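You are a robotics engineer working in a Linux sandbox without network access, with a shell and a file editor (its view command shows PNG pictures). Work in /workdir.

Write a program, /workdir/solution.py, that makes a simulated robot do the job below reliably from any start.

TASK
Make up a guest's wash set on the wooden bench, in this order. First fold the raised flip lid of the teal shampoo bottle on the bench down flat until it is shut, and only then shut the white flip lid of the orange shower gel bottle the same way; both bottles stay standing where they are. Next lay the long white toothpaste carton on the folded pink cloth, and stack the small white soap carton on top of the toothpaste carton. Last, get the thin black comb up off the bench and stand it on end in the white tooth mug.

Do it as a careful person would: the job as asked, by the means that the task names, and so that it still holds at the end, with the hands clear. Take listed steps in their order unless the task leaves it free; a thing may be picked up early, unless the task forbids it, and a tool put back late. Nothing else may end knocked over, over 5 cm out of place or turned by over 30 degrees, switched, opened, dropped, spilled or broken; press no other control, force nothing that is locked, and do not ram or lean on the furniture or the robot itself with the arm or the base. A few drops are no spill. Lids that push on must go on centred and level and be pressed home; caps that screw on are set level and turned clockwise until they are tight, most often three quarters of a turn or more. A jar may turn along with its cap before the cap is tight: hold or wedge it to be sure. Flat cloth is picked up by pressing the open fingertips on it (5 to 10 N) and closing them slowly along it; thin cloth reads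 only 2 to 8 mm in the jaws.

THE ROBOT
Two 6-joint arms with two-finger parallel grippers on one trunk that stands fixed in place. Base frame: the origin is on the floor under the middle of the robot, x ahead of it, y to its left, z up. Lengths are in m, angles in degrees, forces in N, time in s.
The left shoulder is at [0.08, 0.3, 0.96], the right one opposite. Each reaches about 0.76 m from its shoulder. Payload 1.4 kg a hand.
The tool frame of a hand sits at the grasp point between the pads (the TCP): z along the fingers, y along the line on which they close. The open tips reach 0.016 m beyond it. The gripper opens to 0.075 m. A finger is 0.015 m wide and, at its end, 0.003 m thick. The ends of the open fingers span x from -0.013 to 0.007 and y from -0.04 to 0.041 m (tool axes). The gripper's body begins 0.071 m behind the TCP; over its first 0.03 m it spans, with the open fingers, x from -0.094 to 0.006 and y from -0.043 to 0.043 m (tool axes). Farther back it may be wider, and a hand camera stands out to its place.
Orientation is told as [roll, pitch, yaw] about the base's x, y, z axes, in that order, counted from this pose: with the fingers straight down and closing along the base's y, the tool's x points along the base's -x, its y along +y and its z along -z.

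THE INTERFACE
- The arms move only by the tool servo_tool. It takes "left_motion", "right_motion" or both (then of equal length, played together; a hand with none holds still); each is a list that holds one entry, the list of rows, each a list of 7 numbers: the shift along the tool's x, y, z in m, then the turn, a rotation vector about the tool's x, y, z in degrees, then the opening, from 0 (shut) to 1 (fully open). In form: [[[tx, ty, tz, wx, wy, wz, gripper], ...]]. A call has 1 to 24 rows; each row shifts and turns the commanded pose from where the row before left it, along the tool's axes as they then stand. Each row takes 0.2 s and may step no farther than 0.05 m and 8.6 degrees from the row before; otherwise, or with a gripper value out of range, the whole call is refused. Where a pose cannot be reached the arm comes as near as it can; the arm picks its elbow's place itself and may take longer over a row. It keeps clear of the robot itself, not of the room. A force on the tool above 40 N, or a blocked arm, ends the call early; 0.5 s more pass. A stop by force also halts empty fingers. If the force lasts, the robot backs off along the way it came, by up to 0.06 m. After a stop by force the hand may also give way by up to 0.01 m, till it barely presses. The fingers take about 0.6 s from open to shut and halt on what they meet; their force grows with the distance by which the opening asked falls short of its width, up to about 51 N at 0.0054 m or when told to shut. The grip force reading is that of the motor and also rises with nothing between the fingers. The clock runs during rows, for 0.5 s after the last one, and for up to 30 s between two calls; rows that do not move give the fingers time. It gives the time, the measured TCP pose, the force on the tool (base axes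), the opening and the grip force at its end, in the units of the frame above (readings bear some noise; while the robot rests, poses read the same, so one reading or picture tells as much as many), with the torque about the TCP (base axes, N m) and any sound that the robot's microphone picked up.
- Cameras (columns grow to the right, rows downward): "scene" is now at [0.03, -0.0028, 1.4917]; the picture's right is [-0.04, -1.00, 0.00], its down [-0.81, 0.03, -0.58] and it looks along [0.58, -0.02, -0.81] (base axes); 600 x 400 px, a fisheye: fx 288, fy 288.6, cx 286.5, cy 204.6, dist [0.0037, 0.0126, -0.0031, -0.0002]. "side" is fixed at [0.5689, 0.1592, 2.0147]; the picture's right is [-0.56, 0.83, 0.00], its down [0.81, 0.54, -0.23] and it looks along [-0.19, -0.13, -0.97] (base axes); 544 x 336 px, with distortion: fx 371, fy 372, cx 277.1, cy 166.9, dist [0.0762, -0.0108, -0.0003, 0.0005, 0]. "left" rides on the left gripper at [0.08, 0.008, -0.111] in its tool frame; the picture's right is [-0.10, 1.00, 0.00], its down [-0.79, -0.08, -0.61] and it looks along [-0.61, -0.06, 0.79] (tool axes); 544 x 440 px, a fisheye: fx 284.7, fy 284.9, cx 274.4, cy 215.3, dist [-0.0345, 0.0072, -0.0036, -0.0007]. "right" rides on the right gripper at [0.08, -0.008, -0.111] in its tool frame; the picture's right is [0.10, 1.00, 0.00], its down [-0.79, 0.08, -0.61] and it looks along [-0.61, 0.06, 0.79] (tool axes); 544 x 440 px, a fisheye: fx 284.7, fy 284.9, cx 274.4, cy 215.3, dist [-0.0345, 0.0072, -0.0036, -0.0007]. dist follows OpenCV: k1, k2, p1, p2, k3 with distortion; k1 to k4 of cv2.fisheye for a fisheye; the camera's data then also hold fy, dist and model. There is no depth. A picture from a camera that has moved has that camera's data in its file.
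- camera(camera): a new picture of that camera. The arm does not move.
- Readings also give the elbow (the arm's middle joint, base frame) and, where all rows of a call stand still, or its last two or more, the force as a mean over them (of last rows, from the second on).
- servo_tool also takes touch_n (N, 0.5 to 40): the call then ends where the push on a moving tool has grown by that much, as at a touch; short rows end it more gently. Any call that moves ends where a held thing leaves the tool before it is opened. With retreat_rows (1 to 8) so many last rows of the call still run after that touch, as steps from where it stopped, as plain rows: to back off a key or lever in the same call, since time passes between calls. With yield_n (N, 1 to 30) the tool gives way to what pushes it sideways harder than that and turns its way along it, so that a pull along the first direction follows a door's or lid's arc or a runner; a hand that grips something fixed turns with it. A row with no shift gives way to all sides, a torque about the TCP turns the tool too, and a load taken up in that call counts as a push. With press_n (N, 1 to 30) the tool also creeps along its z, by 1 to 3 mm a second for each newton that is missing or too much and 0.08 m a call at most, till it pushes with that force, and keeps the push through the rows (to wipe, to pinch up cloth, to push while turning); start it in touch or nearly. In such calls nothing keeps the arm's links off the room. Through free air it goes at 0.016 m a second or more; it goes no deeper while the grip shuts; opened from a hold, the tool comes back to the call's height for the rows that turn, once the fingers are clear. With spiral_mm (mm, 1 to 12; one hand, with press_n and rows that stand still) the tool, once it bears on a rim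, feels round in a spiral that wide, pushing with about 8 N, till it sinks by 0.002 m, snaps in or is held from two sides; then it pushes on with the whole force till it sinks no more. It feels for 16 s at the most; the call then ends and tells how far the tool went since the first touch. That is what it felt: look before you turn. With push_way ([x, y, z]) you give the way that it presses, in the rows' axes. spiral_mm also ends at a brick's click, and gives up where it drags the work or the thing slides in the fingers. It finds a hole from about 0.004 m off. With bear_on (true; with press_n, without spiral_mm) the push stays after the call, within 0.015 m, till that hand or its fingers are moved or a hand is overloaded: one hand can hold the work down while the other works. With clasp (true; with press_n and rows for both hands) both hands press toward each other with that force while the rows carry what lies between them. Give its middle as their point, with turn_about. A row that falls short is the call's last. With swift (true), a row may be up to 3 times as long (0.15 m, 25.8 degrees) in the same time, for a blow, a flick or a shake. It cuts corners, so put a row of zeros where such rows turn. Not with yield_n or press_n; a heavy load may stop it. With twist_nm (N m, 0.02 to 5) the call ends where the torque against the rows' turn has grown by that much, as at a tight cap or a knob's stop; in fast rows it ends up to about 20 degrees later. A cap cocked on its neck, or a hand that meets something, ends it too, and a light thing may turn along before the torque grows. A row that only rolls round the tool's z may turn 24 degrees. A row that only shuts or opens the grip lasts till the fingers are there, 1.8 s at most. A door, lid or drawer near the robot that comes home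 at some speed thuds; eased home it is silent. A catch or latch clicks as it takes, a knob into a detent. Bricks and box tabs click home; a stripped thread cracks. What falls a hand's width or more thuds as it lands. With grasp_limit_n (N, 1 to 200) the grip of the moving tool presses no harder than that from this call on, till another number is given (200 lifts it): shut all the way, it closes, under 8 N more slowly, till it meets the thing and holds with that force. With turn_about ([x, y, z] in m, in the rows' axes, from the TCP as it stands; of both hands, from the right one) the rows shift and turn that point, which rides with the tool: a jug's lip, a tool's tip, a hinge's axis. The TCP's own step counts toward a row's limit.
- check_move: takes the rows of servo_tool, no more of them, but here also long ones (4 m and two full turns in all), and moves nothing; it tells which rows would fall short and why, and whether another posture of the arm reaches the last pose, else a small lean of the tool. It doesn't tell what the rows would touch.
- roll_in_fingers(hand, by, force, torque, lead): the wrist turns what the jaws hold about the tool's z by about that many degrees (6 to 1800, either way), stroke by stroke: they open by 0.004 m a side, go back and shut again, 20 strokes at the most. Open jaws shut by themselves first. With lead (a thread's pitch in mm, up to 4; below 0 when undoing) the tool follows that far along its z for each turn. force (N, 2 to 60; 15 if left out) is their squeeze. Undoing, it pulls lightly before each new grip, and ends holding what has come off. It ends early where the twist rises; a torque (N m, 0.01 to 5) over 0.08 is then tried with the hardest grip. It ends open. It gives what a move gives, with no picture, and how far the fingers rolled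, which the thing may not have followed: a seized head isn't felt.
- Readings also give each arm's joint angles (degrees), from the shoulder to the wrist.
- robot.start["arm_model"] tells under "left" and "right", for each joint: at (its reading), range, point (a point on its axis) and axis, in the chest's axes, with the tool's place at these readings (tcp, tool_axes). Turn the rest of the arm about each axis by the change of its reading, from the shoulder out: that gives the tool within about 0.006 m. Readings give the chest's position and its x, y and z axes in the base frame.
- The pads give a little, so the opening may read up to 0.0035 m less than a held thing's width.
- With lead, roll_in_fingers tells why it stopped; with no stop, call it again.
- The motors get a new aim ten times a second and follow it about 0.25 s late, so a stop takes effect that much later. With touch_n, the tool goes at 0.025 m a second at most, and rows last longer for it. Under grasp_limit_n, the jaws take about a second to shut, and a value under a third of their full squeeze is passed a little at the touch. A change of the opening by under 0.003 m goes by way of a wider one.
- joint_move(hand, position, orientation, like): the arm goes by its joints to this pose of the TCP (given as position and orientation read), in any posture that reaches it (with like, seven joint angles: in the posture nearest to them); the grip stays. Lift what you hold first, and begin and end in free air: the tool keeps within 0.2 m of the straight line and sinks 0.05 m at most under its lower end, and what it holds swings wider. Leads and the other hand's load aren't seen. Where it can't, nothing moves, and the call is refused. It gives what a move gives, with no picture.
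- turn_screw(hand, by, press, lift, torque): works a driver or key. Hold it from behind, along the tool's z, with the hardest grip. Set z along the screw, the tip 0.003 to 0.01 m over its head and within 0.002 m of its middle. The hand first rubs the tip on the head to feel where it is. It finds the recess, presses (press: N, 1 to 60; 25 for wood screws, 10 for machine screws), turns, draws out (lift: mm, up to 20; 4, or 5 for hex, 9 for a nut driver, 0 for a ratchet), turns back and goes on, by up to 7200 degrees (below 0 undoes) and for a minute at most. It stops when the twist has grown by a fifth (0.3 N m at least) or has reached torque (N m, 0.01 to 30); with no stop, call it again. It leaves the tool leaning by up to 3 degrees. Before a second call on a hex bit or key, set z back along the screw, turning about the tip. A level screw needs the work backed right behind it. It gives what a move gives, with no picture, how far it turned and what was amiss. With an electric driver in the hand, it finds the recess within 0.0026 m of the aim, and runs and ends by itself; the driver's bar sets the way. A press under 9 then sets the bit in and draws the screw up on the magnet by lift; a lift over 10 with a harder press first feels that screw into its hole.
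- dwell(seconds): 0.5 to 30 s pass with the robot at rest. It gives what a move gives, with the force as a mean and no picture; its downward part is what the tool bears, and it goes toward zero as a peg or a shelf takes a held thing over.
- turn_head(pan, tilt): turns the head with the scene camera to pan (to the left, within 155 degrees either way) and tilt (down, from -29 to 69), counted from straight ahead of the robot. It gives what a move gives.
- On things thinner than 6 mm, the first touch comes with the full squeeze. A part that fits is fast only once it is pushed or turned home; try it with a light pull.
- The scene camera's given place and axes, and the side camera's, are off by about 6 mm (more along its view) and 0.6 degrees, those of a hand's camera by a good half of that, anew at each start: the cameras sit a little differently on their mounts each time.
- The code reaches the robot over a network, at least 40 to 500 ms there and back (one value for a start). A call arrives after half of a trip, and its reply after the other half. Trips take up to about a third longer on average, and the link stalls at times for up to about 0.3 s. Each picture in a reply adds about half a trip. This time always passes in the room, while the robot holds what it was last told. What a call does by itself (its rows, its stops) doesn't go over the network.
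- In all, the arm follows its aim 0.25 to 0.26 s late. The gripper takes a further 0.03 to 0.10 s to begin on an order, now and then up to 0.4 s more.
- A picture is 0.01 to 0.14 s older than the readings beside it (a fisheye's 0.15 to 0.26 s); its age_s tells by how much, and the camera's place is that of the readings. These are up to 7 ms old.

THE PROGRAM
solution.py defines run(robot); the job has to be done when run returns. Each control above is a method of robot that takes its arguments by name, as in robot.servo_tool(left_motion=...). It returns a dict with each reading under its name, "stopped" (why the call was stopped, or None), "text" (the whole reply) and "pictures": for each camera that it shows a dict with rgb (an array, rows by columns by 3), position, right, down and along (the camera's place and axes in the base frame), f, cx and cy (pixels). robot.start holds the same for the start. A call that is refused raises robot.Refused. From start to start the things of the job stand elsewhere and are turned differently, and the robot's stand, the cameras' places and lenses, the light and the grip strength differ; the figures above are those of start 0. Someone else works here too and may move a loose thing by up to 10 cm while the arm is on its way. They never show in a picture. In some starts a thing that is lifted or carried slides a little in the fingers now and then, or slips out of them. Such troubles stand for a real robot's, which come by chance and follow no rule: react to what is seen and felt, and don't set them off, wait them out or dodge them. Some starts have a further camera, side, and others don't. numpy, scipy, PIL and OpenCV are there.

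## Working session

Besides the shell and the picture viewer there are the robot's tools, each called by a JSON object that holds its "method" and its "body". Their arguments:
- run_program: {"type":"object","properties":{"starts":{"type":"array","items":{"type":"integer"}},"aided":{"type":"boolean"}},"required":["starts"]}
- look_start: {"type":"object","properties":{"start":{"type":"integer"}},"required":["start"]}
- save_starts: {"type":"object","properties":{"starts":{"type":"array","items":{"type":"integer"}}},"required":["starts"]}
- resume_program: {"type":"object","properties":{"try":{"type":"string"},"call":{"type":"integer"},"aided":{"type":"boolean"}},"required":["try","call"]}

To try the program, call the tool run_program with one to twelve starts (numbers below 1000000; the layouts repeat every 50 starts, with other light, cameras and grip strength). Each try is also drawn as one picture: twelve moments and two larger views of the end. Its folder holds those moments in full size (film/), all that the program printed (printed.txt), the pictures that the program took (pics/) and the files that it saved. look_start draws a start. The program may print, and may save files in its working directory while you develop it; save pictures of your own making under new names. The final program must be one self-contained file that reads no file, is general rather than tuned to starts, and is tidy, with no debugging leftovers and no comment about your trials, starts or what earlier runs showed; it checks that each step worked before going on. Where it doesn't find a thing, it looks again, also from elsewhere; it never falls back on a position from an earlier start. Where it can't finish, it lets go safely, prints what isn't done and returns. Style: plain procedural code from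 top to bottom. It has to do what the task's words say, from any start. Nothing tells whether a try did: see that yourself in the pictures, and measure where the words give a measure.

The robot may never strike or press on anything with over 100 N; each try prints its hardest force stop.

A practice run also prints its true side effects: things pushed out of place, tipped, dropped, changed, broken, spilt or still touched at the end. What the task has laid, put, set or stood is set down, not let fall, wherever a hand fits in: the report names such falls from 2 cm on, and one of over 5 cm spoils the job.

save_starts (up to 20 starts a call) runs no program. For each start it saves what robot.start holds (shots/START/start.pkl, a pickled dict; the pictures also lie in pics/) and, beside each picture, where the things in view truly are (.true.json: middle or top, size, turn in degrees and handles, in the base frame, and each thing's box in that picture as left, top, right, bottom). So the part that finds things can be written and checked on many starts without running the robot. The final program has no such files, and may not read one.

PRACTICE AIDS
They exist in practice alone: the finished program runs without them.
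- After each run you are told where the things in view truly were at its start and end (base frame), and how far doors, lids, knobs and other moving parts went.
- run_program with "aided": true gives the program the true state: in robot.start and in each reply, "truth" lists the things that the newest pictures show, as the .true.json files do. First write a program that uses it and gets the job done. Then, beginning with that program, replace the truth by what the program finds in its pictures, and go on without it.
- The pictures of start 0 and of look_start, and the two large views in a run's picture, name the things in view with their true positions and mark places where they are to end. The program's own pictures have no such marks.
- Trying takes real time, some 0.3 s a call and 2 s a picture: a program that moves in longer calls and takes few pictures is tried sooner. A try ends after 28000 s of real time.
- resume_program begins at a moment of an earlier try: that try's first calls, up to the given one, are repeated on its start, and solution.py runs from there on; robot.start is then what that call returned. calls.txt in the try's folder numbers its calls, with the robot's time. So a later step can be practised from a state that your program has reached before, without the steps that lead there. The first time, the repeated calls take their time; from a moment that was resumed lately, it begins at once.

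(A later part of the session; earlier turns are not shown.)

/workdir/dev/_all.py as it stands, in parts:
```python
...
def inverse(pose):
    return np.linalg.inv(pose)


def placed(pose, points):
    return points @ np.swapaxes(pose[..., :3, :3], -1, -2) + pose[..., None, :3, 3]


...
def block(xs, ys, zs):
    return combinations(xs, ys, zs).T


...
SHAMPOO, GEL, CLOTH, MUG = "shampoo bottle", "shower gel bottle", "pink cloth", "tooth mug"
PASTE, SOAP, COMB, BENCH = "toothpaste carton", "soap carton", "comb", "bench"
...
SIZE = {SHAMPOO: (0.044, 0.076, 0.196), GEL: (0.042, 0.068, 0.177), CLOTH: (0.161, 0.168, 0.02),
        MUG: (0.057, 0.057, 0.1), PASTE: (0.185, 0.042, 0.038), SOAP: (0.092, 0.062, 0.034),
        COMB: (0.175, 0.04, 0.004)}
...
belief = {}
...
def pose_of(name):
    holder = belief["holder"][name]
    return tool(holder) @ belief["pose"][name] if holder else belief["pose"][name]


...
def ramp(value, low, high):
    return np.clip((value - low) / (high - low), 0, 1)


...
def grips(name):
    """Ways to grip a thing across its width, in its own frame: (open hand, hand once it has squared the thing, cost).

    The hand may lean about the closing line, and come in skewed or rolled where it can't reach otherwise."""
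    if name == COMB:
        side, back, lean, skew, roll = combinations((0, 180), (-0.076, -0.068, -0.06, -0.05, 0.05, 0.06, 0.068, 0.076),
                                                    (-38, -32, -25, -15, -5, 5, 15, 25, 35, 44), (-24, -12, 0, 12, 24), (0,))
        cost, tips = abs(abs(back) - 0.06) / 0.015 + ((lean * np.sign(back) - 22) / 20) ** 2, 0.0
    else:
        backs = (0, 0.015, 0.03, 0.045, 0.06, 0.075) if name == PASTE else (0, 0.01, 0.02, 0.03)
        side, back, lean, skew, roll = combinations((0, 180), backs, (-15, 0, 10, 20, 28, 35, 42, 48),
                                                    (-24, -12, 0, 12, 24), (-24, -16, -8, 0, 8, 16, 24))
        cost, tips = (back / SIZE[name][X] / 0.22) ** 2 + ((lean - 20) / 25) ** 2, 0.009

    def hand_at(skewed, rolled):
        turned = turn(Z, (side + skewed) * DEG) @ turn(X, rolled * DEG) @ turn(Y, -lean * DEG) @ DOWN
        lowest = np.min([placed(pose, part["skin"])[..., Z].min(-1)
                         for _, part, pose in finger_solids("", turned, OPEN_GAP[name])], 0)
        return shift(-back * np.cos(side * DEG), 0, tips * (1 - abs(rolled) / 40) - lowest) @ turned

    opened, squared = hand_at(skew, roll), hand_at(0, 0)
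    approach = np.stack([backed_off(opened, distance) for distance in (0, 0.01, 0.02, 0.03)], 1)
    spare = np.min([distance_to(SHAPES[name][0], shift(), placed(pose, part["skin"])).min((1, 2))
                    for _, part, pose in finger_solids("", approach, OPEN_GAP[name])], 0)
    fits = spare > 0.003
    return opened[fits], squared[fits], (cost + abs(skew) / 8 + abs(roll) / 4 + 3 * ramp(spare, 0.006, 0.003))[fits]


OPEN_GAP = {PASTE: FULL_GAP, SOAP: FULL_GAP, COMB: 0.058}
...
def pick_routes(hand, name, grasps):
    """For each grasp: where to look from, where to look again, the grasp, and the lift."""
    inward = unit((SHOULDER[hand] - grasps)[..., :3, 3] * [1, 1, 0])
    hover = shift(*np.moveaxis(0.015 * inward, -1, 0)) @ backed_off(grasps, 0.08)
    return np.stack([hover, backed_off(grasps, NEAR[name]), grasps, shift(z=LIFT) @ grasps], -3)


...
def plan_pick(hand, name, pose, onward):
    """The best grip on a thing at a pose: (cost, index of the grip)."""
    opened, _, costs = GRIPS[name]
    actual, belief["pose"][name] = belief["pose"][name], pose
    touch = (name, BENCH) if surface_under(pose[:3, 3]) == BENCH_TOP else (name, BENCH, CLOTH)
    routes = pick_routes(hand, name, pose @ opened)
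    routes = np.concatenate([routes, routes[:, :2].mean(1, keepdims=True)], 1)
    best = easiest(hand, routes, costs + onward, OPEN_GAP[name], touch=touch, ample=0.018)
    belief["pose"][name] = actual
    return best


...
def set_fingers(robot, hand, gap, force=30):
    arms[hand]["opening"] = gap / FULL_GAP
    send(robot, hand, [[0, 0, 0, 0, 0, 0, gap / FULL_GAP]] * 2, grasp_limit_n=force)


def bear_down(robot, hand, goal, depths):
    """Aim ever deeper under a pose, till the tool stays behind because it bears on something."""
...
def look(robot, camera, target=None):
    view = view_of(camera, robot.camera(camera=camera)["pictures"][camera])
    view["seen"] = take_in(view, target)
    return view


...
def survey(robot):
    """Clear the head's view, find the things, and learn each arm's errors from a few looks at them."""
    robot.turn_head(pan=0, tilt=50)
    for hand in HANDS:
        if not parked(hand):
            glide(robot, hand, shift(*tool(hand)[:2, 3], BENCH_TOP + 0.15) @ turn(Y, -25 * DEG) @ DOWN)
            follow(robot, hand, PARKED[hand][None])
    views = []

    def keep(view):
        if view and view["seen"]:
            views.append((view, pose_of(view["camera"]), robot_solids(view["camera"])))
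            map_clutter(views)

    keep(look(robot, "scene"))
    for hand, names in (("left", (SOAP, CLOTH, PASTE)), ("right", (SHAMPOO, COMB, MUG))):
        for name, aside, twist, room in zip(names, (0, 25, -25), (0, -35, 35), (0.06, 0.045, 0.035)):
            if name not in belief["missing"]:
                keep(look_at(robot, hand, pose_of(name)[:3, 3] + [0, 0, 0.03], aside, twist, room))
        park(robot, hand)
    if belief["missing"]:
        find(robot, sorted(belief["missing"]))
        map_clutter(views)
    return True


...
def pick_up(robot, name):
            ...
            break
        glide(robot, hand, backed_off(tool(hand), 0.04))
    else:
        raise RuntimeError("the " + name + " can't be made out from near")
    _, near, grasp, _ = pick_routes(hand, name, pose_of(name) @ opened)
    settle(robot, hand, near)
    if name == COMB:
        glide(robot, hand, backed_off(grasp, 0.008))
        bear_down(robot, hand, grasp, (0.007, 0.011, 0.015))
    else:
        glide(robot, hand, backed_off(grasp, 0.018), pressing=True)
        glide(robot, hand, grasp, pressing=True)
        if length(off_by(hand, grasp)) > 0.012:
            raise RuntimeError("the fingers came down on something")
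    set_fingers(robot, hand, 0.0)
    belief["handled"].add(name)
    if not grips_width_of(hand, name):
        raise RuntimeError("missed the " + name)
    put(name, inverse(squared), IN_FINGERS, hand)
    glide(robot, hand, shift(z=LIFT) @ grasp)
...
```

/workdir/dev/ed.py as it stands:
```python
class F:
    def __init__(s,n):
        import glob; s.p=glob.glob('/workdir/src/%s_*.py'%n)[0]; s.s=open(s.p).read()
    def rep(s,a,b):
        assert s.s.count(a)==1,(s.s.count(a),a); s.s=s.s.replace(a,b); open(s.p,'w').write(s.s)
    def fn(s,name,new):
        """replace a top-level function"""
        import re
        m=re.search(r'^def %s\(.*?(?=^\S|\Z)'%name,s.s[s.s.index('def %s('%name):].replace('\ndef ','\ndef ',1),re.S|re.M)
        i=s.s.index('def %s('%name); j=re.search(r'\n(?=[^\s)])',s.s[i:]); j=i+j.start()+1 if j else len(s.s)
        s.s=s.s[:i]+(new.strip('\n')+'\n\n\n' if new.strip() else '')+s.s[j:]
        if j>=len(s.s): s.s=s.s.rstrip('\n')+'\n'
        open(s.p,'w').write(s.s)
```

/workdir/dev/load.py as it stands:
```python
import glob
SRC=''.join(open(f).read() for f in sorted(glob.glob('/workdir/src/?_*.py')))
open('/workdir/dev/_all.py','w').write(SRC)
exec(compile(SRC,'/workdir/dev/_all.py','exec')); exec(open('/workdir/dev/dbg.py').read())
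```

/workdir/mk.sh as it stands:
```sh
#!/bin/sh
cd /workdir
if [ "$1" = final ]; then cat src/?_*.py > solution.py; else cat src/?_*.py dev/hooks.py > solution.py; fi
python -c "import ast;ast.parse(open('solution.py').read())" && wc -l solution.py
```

View /workdir/view/a.png

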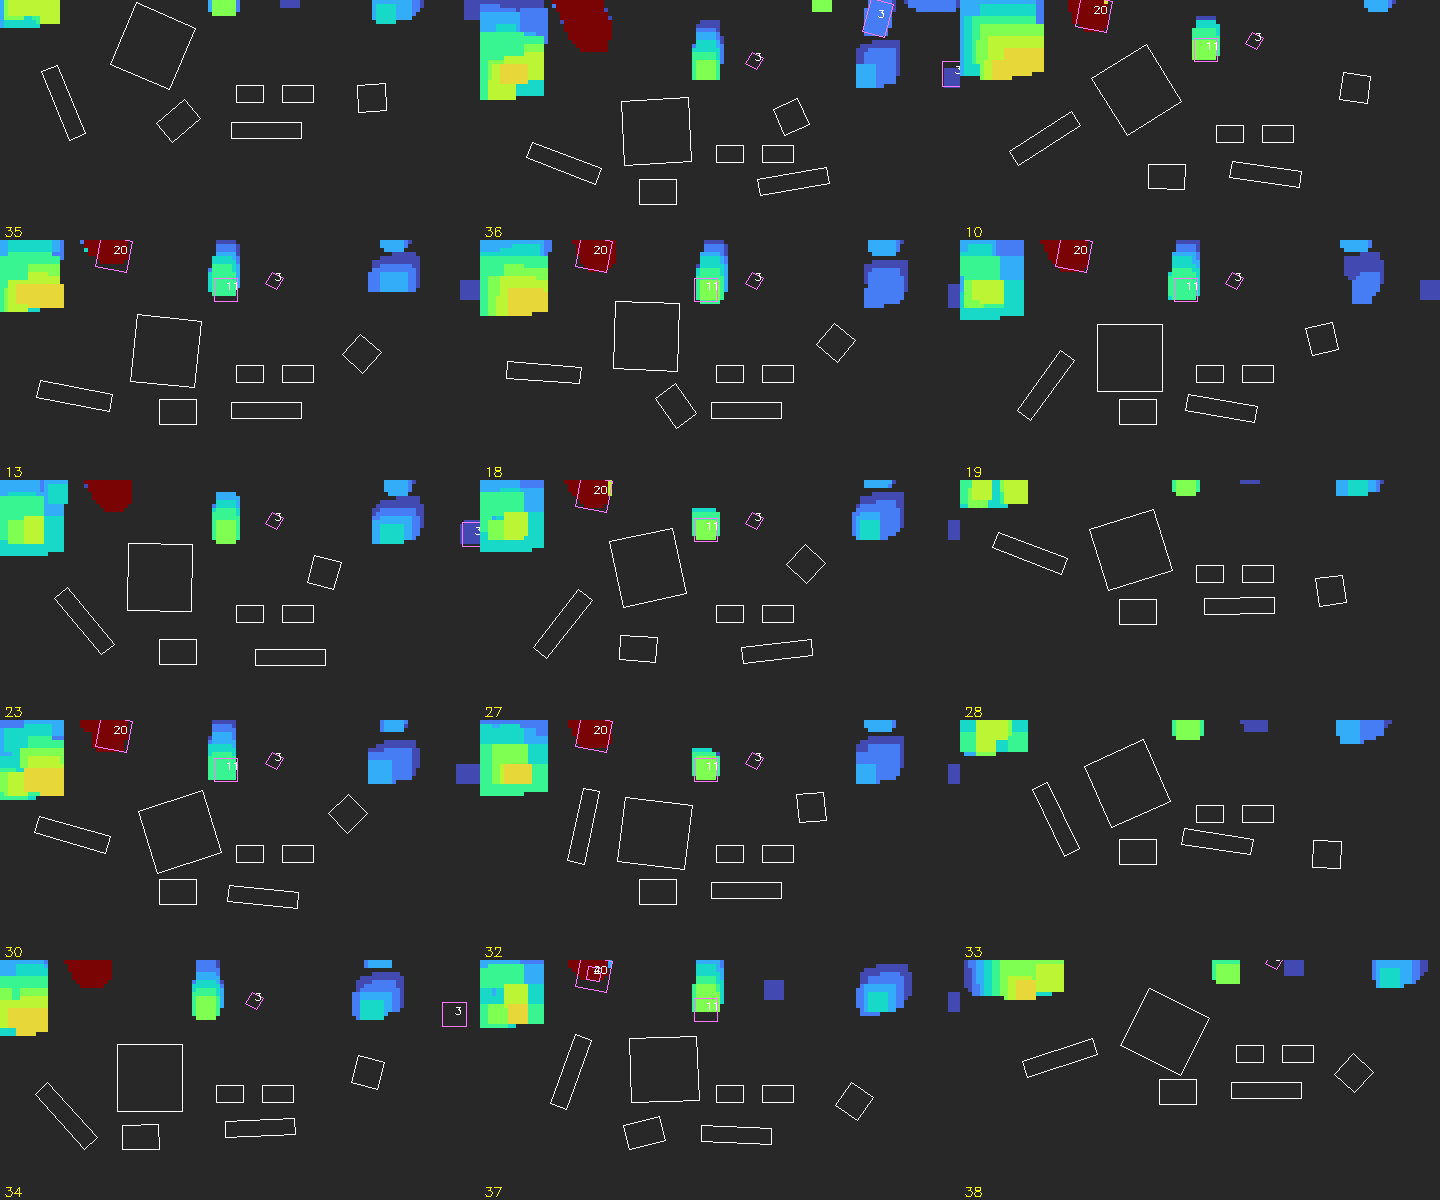

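```bash
cd /workdir && ls runs | tail -4; tail -12 runs/025*/calls.txt | cut -c1-200; ls runs/025*/ | head -20; cat dev/p6.py; cat dev/p5.py; cat dev/u6.py
```

```text
023_start38
023_start39
024_start29
025_start29
114 246.7 s servo_tool
115 246.7 s camera
116 249.1 s servo_tool
117 250.1 s servo_tool
118 251.1 s servo_tool
119 251.1 s camera
120 252.8 s servo_tool
121 253.8 s servo_tool
122 254.7 s servo_tool
123 256.7 s servo_tool
124 262.5 s servo_tool
125 264.2 s servo_tool
calls.txt
film
film.png
printed.txt
solution.py
exec(open('/workdir/dev/u6.py').read().split("if __name__")[0])
def after_cartons(s):
    setup(s)
    for n in LIDS: belief['lid'][n]=0
    put(PASTE,pose_of(CLOTH)@shift(z=.02),JUST_FOUND); put(SOAP,pose_of(PASTE)@shift(z=.038),JUST_FOUND)
if __name__=='__main__':
  R=np.random.default_rng(int(sys.argv[1]))
  for s in map(int,sys.argv[2:]):
    after_cartons(s); p=pose_of(COMB).copy()
    for _ in range(200 if int(sys.argv[1]) else 0):
        a=R.uniform(0,6.28); r=R.uniform(.05,.1); q=shift(r*np.cos(a),r*np.sin(a))@p@turn(Z,R.normal(0,.15))
        pts=placed(q,SHAPES[COMB][0]['skin']); room=min(distance_to(part,there,pts).min() for _,part,there in thing_solids((COMB,)))
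        if room>.012 and pts[:,0].min()>pose_of(BENCH)[0,3]-.005: put(COMB,q,JUST_FOUND); break
    print('at',(pose_of(COMB)[:2,3]*100).round(),round(heading(pose_of(COMB))/DEG),end=' '); job(s,(COMB,))
exec(open('/workdir/dev/u6.py').read().split("if __name__")[0])
def table(n,top=8):
    on=onward_costs(n)
    for h in HANDS:
        O,S,C=GRIPS[n]; rt=pick_routes(h,n,pose_of(n)@O); J=joints_for(h,rt); st=strain(J).max(-1); ok=np.where(np.isfinite(st))[0]
        cl=np.array([clearance(h,J[g],OPEN_GAP[n],None,(n,BENCH)).min() for g in ok])
        tot=C[ok]+st[ok]+4*ramp(cl,.018,.004)**2+20*ramp(cl,.004,0)+100*(cl<0)
        for key,t in(('free',tot),('onward',tot+on[h][ok])):
            print(h,key)
            for i in np.argsort(t)[:top]:
                if np.isfinite(t[i]): g=ok[i]; print('   ',desc(n,g),'c%.1f strain%.1f clear%.0f onward %.1f'%(C[g],st[g],cl[i]*1000,on[h][g]),(J[g,2]/DEG).round())
if __name__=='__main__':
    setup(int(sys.argv[1]))
    for n in LIDS: belief['lid'][n]=0
    put(PASTE,pose_of(CLOTH)@shift(z=.02),JUST_FOUND); put(SOAP,pose_of(CLOTH)@shift(z=.058),JUST_FOUND)
    print([(SHORT[n],pose_of(n)[:2,3].round(3)) for n in THINGS+(BENCH,)],heading(pose_of(COMB))/DEG); table(COMB,4)
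exec(open('/workdir/dev/load.py').read())
print({n:len(g[0]) for n,g in GRIPS.items()},[len(p['skin']) for _,p in LINK_SHAPES+FINGERS])
def desc(n,g):
    o=GRIPS[n][0][g]; sq=GRIPS[n][1][g]; r=Rotation.from_matrix((o@DOWN)[:3,:3]).as_euler('ZXY',degrees=True)
    return 'x%.0f yaw%.0f roll%.0f lean%.0f'%(o[0,3]*1000,r[0],r[1],-r[2])
def setup(s):
    st=pickle.load(open(f'shots/{s}/start.pkl','rb')); T=start_truth(s); begin(st)
    put(BENCH,shift(T['shampoo bottle']['centre'][0]-.129,0,.85),JUST_FOUND)
    for n in THINGS: put(n,true_pose(T,n),JUST_FOUND)
    for h in HANDS: arms[h]['joints']=PARKED[h].copy()
def job(s,only=None):
    only or setup(s); out=[]; t0=time.process_time()
    for n in () if only else (SHAMPOO,GEL):
        h,R=plan_lid(n); out.append(h[0]+'%.0f,%.0f'%tuple(Rotation.from_matrix((R@DOWN)[:3,:3]).as_euler('ZXY',degrees=True)[[0,2]]*[1,-1])); belief['lid'][n]=0
    for n in only or (PASTE,SOAP,COMB):
        for k in range(3):
            c0,h,g,stop=plan_transfer(n,pose_of(n),onward_costs(n))
            for _ in range(2 if n==COMB and k==0 else 0):
                r=plan_rake()
                if not r: break
                out.append('RAKE%s %.0f c%.1f'%(r[0][0],r[2][1,3]*1000,c0)); put(n,pose_of(n)@r[2],JUST_FOUND); c0,h,g,stop=plan_transfer(n,pose_of(n),onward_costs(n))
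            if np.isinf(c0): out.append('FAIL '+n); break
            ih=inverse(GRIPS[n][1][g]); rt=pick_routes(h,n,pose_of(n)@GRIPS[n][0][g]); c1=plan_pick(h,n,pose_of(n),np.where(np.arange(len(GRIPS[n][0]))==g,0,np.inf))[0]
            pl=goals(h,n) if stop is None else (stop[None],np.zeros(1),(BENCH,)); c,i=plan_place(h,n,ih,pl)
            try:
                p0=free_path(h,joints_for(h,rt[0]),OPEN_GAP[n],None,.02); arms[h]['joints']=joints_for(h,rt[3]); pr=place_routes(n,pl[0][i],ih)
                p1=free_path(h,joints_for(h,pr[0]),.04,(n,ih),.02); put(n,pl[0][i],JUST_FOUND); arms[h]['joints']=joints_for(h,pr[3]); p2=free_path(h,PARKED[h],.075,None,.02); pp='%d%d%d'%(len(p0),len(p1),len(p2))
            except RuntimeError as e: pp='NOPATH'; put(n,pl[0][i],JUST_FOUND)
            arms[h]['joints']=PARKED[h].copy()
            out.append('%s %s %s c%.1f+%.1f n%d %s%s'%(SHORT[n],h[0],desc(n,g),c1,c,i%4 if n!=COMB else 0,pp,'' if stop is None else ' STOP(%.2f %.2f %.0f)'%(*stop[:2,3],heading(stop)/DEG)))
            if stop is None: break
    print(s,'%.0fs'%(time.process_time()-t0),' | '.join(out),flush=True)
if __name__=='__main__':
    for s in map(int,sys.argv[1:]): job(s)
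```

```bash
cd /workdir && tail -30 runs/025_start29/solution.py | cut -c1-220; cat runs/025_start29/printed.txt | head -20
```

```text
import cv2, numpy as np
def run(robot):
    for g,f in ((0,7),(0,30)):
        r=robot.servo_tool(right_motion=[[[0,0,0,0,0,0,g/.075]]*2],grasp_limit_n=f)
        print(r['clock'],g,r['right_finger_gap'],r['right_grip_force'],r['right_position'],r['right_orientation'],r.get('heard'))
262.5 0 0.0532 5.1 [0.4063, -0.0751, 0.8657] [0.1, 32.6, -87.5] None
264.2 0 0.0391 31.6 [0.4035, -0.0716, 0.8658] [-0.1, 33.4, -87.1] None
```

```bash
cd /workdir && tail -30 runs/024_start29/solution.py | cut -c1-220; cat runs/024_start29/printed.txt | head -20
```

```text
import cv2, numpy as np
def run(robot):
    ims=[]
    def shot(t):
        im=robot.camera(camera='right')['pictures']['right']['rgb'][60:300,150:400,::-1].copy(); im=cv2.resize(im,None,fx=1.3,fy=1.3); cv2.putText(im,t,(4,16),0,.55,(0,255,255),2); ims.append(im)
    shot('start')
    for g in (.052,.047,.043,.039,.035,.03,0):
        r=robot.servo_tool(right_motion=[[[0,0,0,0,0,0,g/.075]]*2],grasp_limit_n=30)
        print(g,r['right_finger_gap'],r['right_grip_force'],r['right_position'],r['right_orientation'],r.get('heard')); shot('%.3f'%g)
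    cv2.imwrite('steps.png',np.vstack([np.hstack(ims[:4]),np.hstack(ims[4:])]))
0.052 0.0528 8.2 [0.4062, -0.0751, 0.8656] [0.1, 32.4, -87.6] None
0.047 0.0486 9.7 [0.4041, -0.0753, 0.8656] [0.1, 32.8, -87.3] None
0.043 0.0429 1.3 [0.4014, -0.0742, 0.8656] [-0.4, 32.9, -87.1] None
0.039 0.0399 4.5 [0.4018, -0.073, 0.8657] [-0.7, 33.2, -87.7] None
0.035 0.0391 31.3 [0.4036, -0.0721, 0.866] [-0.5, 33.4, -87.9] None
0.03 0.0391 32.3 [0.4036, -0.0721, 0.866] [-0.5, 33.4, -87.9] None
0 0.0391 31.6 [0.4036, -0.0721, 0.866] [-0.5, 33.4, -87.9] None
```

```bash
cd /workdir && export OPENBLAS_NUM_THREADS=1 && (python dev/p6.py 0 $(seq 0 19) > /tmp/p_old1 & python dev/p6.py 0 $(seq 20 39) > /tmp/p_old2; wait) && python - <<'E'
exec(open('/workdir/dev/ed.py').read())
d=F('d')
d.rep('''        cost, tips = abs(abs(back) - 0.06) / 0.015 + ((lean * np.sign(back) - 22) / 20) ** 2, 0.0
''','''        cost, tips = abs(abs(back) - 0.06) / 0.015 + ((lean * np.sign(back) - 22) / 20) ** 2, 0.0
        # Fingers that close askew near its end squeeze the comb out.
        cost += np.where(abs(back) + 0.0007 * abs(skew) > 0.08, np.inf, abs(skew) / 6 * (abs(back) > 0.06))
''')
d.rep('''    fits = spare > 0.003
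''','''    fits = (spare > 0.003) & np.isfinite(cost)
''')
d.rep('''    routes = pick_routes(hand, name, pose @ opened)
    routes = np.concatenate''','''    routes = pick_routes(hand, name, pose @ opened)
    if name == COMB:
        tips = placed(inverse(pose_of(BENCH)) @ routes[:, 2], block([0], (-OPEN_GAP[COMB] / 2, OPEN_GAP[COMB] / 2), [0.016]))
        costs = costs + 1.5 * ramp(tips[..., X].min(-1), 0.006, 0.0)
    routes = np.concatenate''')
f=F('f')
f.rep('''        bear_down(robot, hand, grasp, (0.007, 0.011, 0.015))
''','''        bear_down(robot, hand, grasp, (0.007, 0.011, 0.015))
        for gap in SIZE[COMB][Y] + np.array([0.012, 0.007, 0.003, -0.001, -0.005]):
            set_fingers(robot, hand, gap)
''')
e=F('e')
e.rep('''    keep(look(robot, "scene"))
''','''    keep(look(robot, "scene"))
    for pan, tilt in ((-15, 45), (0, 50)) if belief["missing"] - {MUG} else ():
        robot.turn_head(pan=pan, tilt=tilt)
        keep(look(robot, "scene"))
''')
E
(python dev/p6.py 0 $(seq 0 19) > /tmp/p_new1 & python dev/p6.py 0 $(seq 20 39) > /tmp/p_new2; wait); diff <(cat /tmp/p_old? | sed -E 's/ [0-9]+s / /') <(cat /tmp/p_new? | sed -E 's/ [0-9]+s / /') | grep '^[<>]' | sort -k6,6n -s | cut -c1-200
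```

```text
Still running in the background as job /tmp/bash_jobs.1000/4399af485e58 (pid 7647).
```

```bash
cat /tmp/bash_jobs.1000/4399af485e58/stdout /tmp/bash_jobs.1000/4399af485e58/stderr; cat /tmp/p_new? | awk '{print $6,$7}' | tr '\n' ';'
```

```text
< at [ 36. -18.] -103 39 comb r x60 yaw-0 roll0 lean-25 c0.0+0.0 n0 131
> at [ 36. -18.] -103 39 comb r x60 yaw-0 roll0 lean-25 c1.5+0.0 n0 131
< at [ 41. -10.] -87 0 comb r x60 yaw-0 roll0 lean-25 c0.9+0.0 n0 131
> at [ 41. -10.] -87 0 comb r x60 yaw-0 roll0 lean-25 c1.9+0.0 n0 131
< {'toothpaste carton': 2980, 'soap carton': 348, 'comb': 536} [18, 30, 23, 6, 92, 20, 9, 18, 42, 18, 42]
> {'toothpaste carton': 2980, 'soap carton': 348, 'comb': 404} [18, 30, 23, 6, 92, 20, 9, 18, 42, 18, 42]
< {'toothpaste carton': 2980, 'soap carton': 348, 'comb': 536} [18, 30, 23, 6, 92, 20, 9, 18, 42, 18, 42]
> {'toothpaste carton': 2980, 'soap carton': 348, 'comb': 404} [18, 30, 23, 6, 92, 20, 9, 18, 42, 18, 42]
< at [51. -6.] -93 3 comb r x60 yaw-0 roll0 lean-32 c0.3+0.0 n0 221
> at [51. -6.] -93 3 comb r x60 yaw-0 roll0 lean-32 c1.8+0.0 n0 221
< at [44. -5.] -87 5 RAKEr -35 c28.4 | comb l x-60 yaw168 roll0 lean-32 c3.1+1.3 n0 132
> at [44. -5.] -87 5 RAKEr -22 cinf | comb l x-60 yaw168 roll0 lean-32 c3.6+1.3 n0 132
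< at [42. -3.] 70 6 comb r x-76 yaw-168 roll0 lean-32 c5.3+0.6 n0 131
> at [42. -3.] 70 6 comb r x60 yaw-0 roll0 lean15 c5.7+1.4 n0 241
< at [40. -4.] 96 8 comb r x-68 yaw168 roll0 lean-32 c4.0+0.0 n0 121
> at [40. -4.] 96 8 comb r x-60 yaw168 roll0 lean-32 c6.2+0.0 n0 121
< at [52. -4.] 105 11 comb l x60 yaw180 roll0 lean35 c0.4+0.3 n0 111 STOP(0.52 0.06 90) | comb l x60 yaw-0 roll0 lean-15 c0.5+5.0 n0 122
> at [52. -4.] 105 11 comb l x60 yaw180 roll0 lean35 c1.7+0.3 n0 111 STOP(0.52 0.06 90) | comb l x60 yaw-0 roll0 lean-15 c0.5+5.0 n0 122
< at [54. -9.] 91 12 comb r x-76 yaw168 roll0 lean-25 c3.7+0.0 n0 221
> at [54. -9.] 91 12 comb r x-60 yaw168 roll0 lean-32 c4.6+0.0 n0 221
< at [52. -9.] -81 15 RAKEr -22 c7.3 | comb r x60 yaw-12 roll0 lean-15 c1.6+0.0 n0 221
> at [52. -9.] -81 15 RAKEr -22 c8.6 | comb r x60 yaw-12 roll0 lean-15 c2.4+0.0 n0 221
< at [37. -6.] -70 16 comb r x-60 yaw180 roll0 lean5 c1.9+0.0 n0 222
> at [37. -6.] -70 16 comb r x-60 yaw180 roll0 lean5 c3.4+0.0 n0 222
< at [42. -0.] 72 17 comb r x-60 yaw-0 roll0 lean25 c0.2+0.0 n0 231
> at [42. -0.] 72 17 comb r x-60 yaw-0 roll0 lean25 c1.7+0.0 n0 231
< at [42. -6.] 80 19 comb r x-60 yaw180 roll0 lean-32 c2.1+0.0 n0 121
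> at [42. -6.] 80 19 comb r x-60 yaw180 roll0 lean-32 c2.5+0.0 n0 121
< at [50. -9.] 93 20 comb l x60 yaw-12 roll0 lean-25 c3.8+4.0 n0 132
> at [50. -9.] 93 20 comb l x60 yaw-12 roll0 lean-25 c5.3+4.0 n0 132
< at [36. -6.] -92 21 comb r x68 yaw180 roll0 lean25 c1.5+1.4 n0 231
> at [36. -6.] -92 21 comb r x68 yaw180 roll0 lean25 c3.0+1.4 n0 231
< at [45. -7.] -90 25 RAKEr -35 c27.8 | comb r x60 yaw-0 roll0 lean-32 c0.7+0.0 n0 131
> at [45. -7.] -90 25 RAKEr -35 c31.6 | comb r x60 yaw-0 roll0 lean-32 c0.7+0.0 n0 131
< at [42. -0.] 80 29 comb r x-76 yaw-168 roll0 lean-32 c3.7+0.3 n0 121
> at [42. -0.] 80 29 comb r x-68 yaw-168 roll0 lean-32 c8.8+0.0 n0 131
< at [40. -6.] -96 30 comb r x60 yaw-0 roll0 lean-32 c1.0+0.0 n0 131
> at [40. -6.] -96 30 comb r x60 yaw-0 roll0 lean-32 c2.5+0.0 n0 131
< at [41. -5.] 88 37 comb r x-68 yaw180 roll0 lean-32 c0.9+0.0 n0 221
> at [41. -5.] 88 37 comb r x-68 yaw180 roll0 lean-32 c2.4+0.0 n0 221
< at [ 41. -17.] 82 10 comb r x-60 yaw180 roll0 lean-25 c0.0+0.0 n0 121
> at [ 41. -17.] 82 10 comb r x-60 yaw180 roll0 lean-25 c1.5+0.0 n0 121
< at [ 41. -24.] 86 4 comb r x-60 yaw180 roll0 lean-25 c0.0+0.0 n0 121
> at [ 41. -24.] 86 4 comb r x-60 yaw180 roll0 lean-25 c1.4+0.0 n0 121
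< at [ 40. -13.] 90 23 comb r x-60 yaw180 roll0 lean-25 c0.0+0.0 n0 121
> at [ 40. -13.] 90 23 comb r x-60 yaw180 roll0 lean-25 c1.5+0.0 n0 121
< at [ 51. -12.] 92 24 comb r x-60 yaw180 roll0 lean-15 c0.9+0.0 n0 121
> at [ 51. -12.] 92 24 comb r x-60 yaw180 roll0 lean-15 c1.4+0.0 n0 121
348, 'comb':;0 31s;1 37s;15s comb;14s comb;4 28s;69s RAKEr;28s comb;7 25s;31s comb;14s comb;10 13s;30s comb;15s comb;20s comb;17s comb;34s RAKEr;17s comb;38s comb;19s comb;17s comb;348, 'comb':;27s comb;41s comb;23s comb;23 28s;24 11s;47s RAKEr;26 15s;27 23s;28 15s;31s comb;18s comb;43s comb;22s comb;18s comb;16s comb;15s comb;36 51s;20s comb;38 17s;39 36s;
```

```bash
cd /workdir && export OPENBLAS_NUM_THREADS=1 && python - <<'E'
exec(open('/workdir/dev/ed.py').read())
d=F('d')
d.rep('''    if name == COMB:
        tips = placed(inverse(pose_of(BENCH)) @ routes[:, 2], block([0], (-OPEN_GAP[COMB] / 2, OPEN_GAP[COMB] / 2), [0.016]))
        costs = costs + 1.5 * ramp(tips[..., X].min(-1), 0.006, 0.0)
''','')
E
python dev/p5.py 29; ./mk.sh; cp solution.py /tmp/sol_dev.py
```

```text
{'toothpaste carton': 2980, 'soap carton': 348, 'comb': 404} [18, 30, 23, 6, 92, 20, 9, 18, 42, 18, 42]
[('teal', array([ 0.51, -0.1 ])), ('oran', array([0.51, 0.02])), ('clot', array([0.55, 0.22])), ('mug', array([ 0.61, -0.2 ])), ('comb', array([ 0.42, -0.  ])), ('past', array([0.55, 0.22])), ('soap', array([0.55, 0.22])), ('bnch', array([0.38, 0.  ]))] 80.0
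left free
    x60 yaw-0 roll0 lean-15 c0.1 strain0.0 clear16 onward inf [ -22.   35.   74.   67.   15. -103.]
    x68 yaw-0 roll0 lean-15 c0.7 strain0.0 clear20 onward inf [ -21.   35.   75.   67.   15. -102.]
    x76 yaw-0 roll0 lean-15 c1.2 strain0.0 clear21 onward inf [ -20.   35.   75.   67.   15. -101.]
    x50 yaw-0 roll0 lean-15 c0.8 strain0.0 clear13 onward inf [ -24.   36.   74.   67.   15. -104.]
left onward
right free
    x-50 yaw-0 roll0 lean25 c0.7 strain0.0 clear13 onward 11.2 [ 33.  29.  80.  53. -18. -45.]
    x-76 yaw-0 roll0 lean15 c1.2 strain0.0 clear17 onward inf [ 33.  31.  76.  63. -11. -46.]
    x-68 yaw-0 roll0 lean15 c0.7 strain0.0 clear13 onward inf [ 34.  32.  74.  63. -11. -45.]
    x-60 yaw-12 roll0 lean25 c1.6 strain0.0 clear15 onward inf [ 32.  26.  85.  48. -14. -33.]
right onward
    x-68 yaw-168 roll0 lean-32 c4.7 strain0.7 clear8 onward 0.0 [ 17.  28.  95.  48. -31. 107.]
    x-60 yaw-168 roll0 lean-38 c3.7 strain0.8 clear5 onward 1.3 [ 16.  29.  97.  43. -37. 108.]
    x-50 yaw-12 roll0 lean35 c3.0 strain0.0 clear18 onward 6.4 [ 31.  22.  94.  34. -20. -32.]
    x-60 yaw-12 roll0 lean35 c2.3 strain0.0 clear16 onward 7.8 [ 30.  21.  96.  34. -21. -33.]
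1618 solution.py
```

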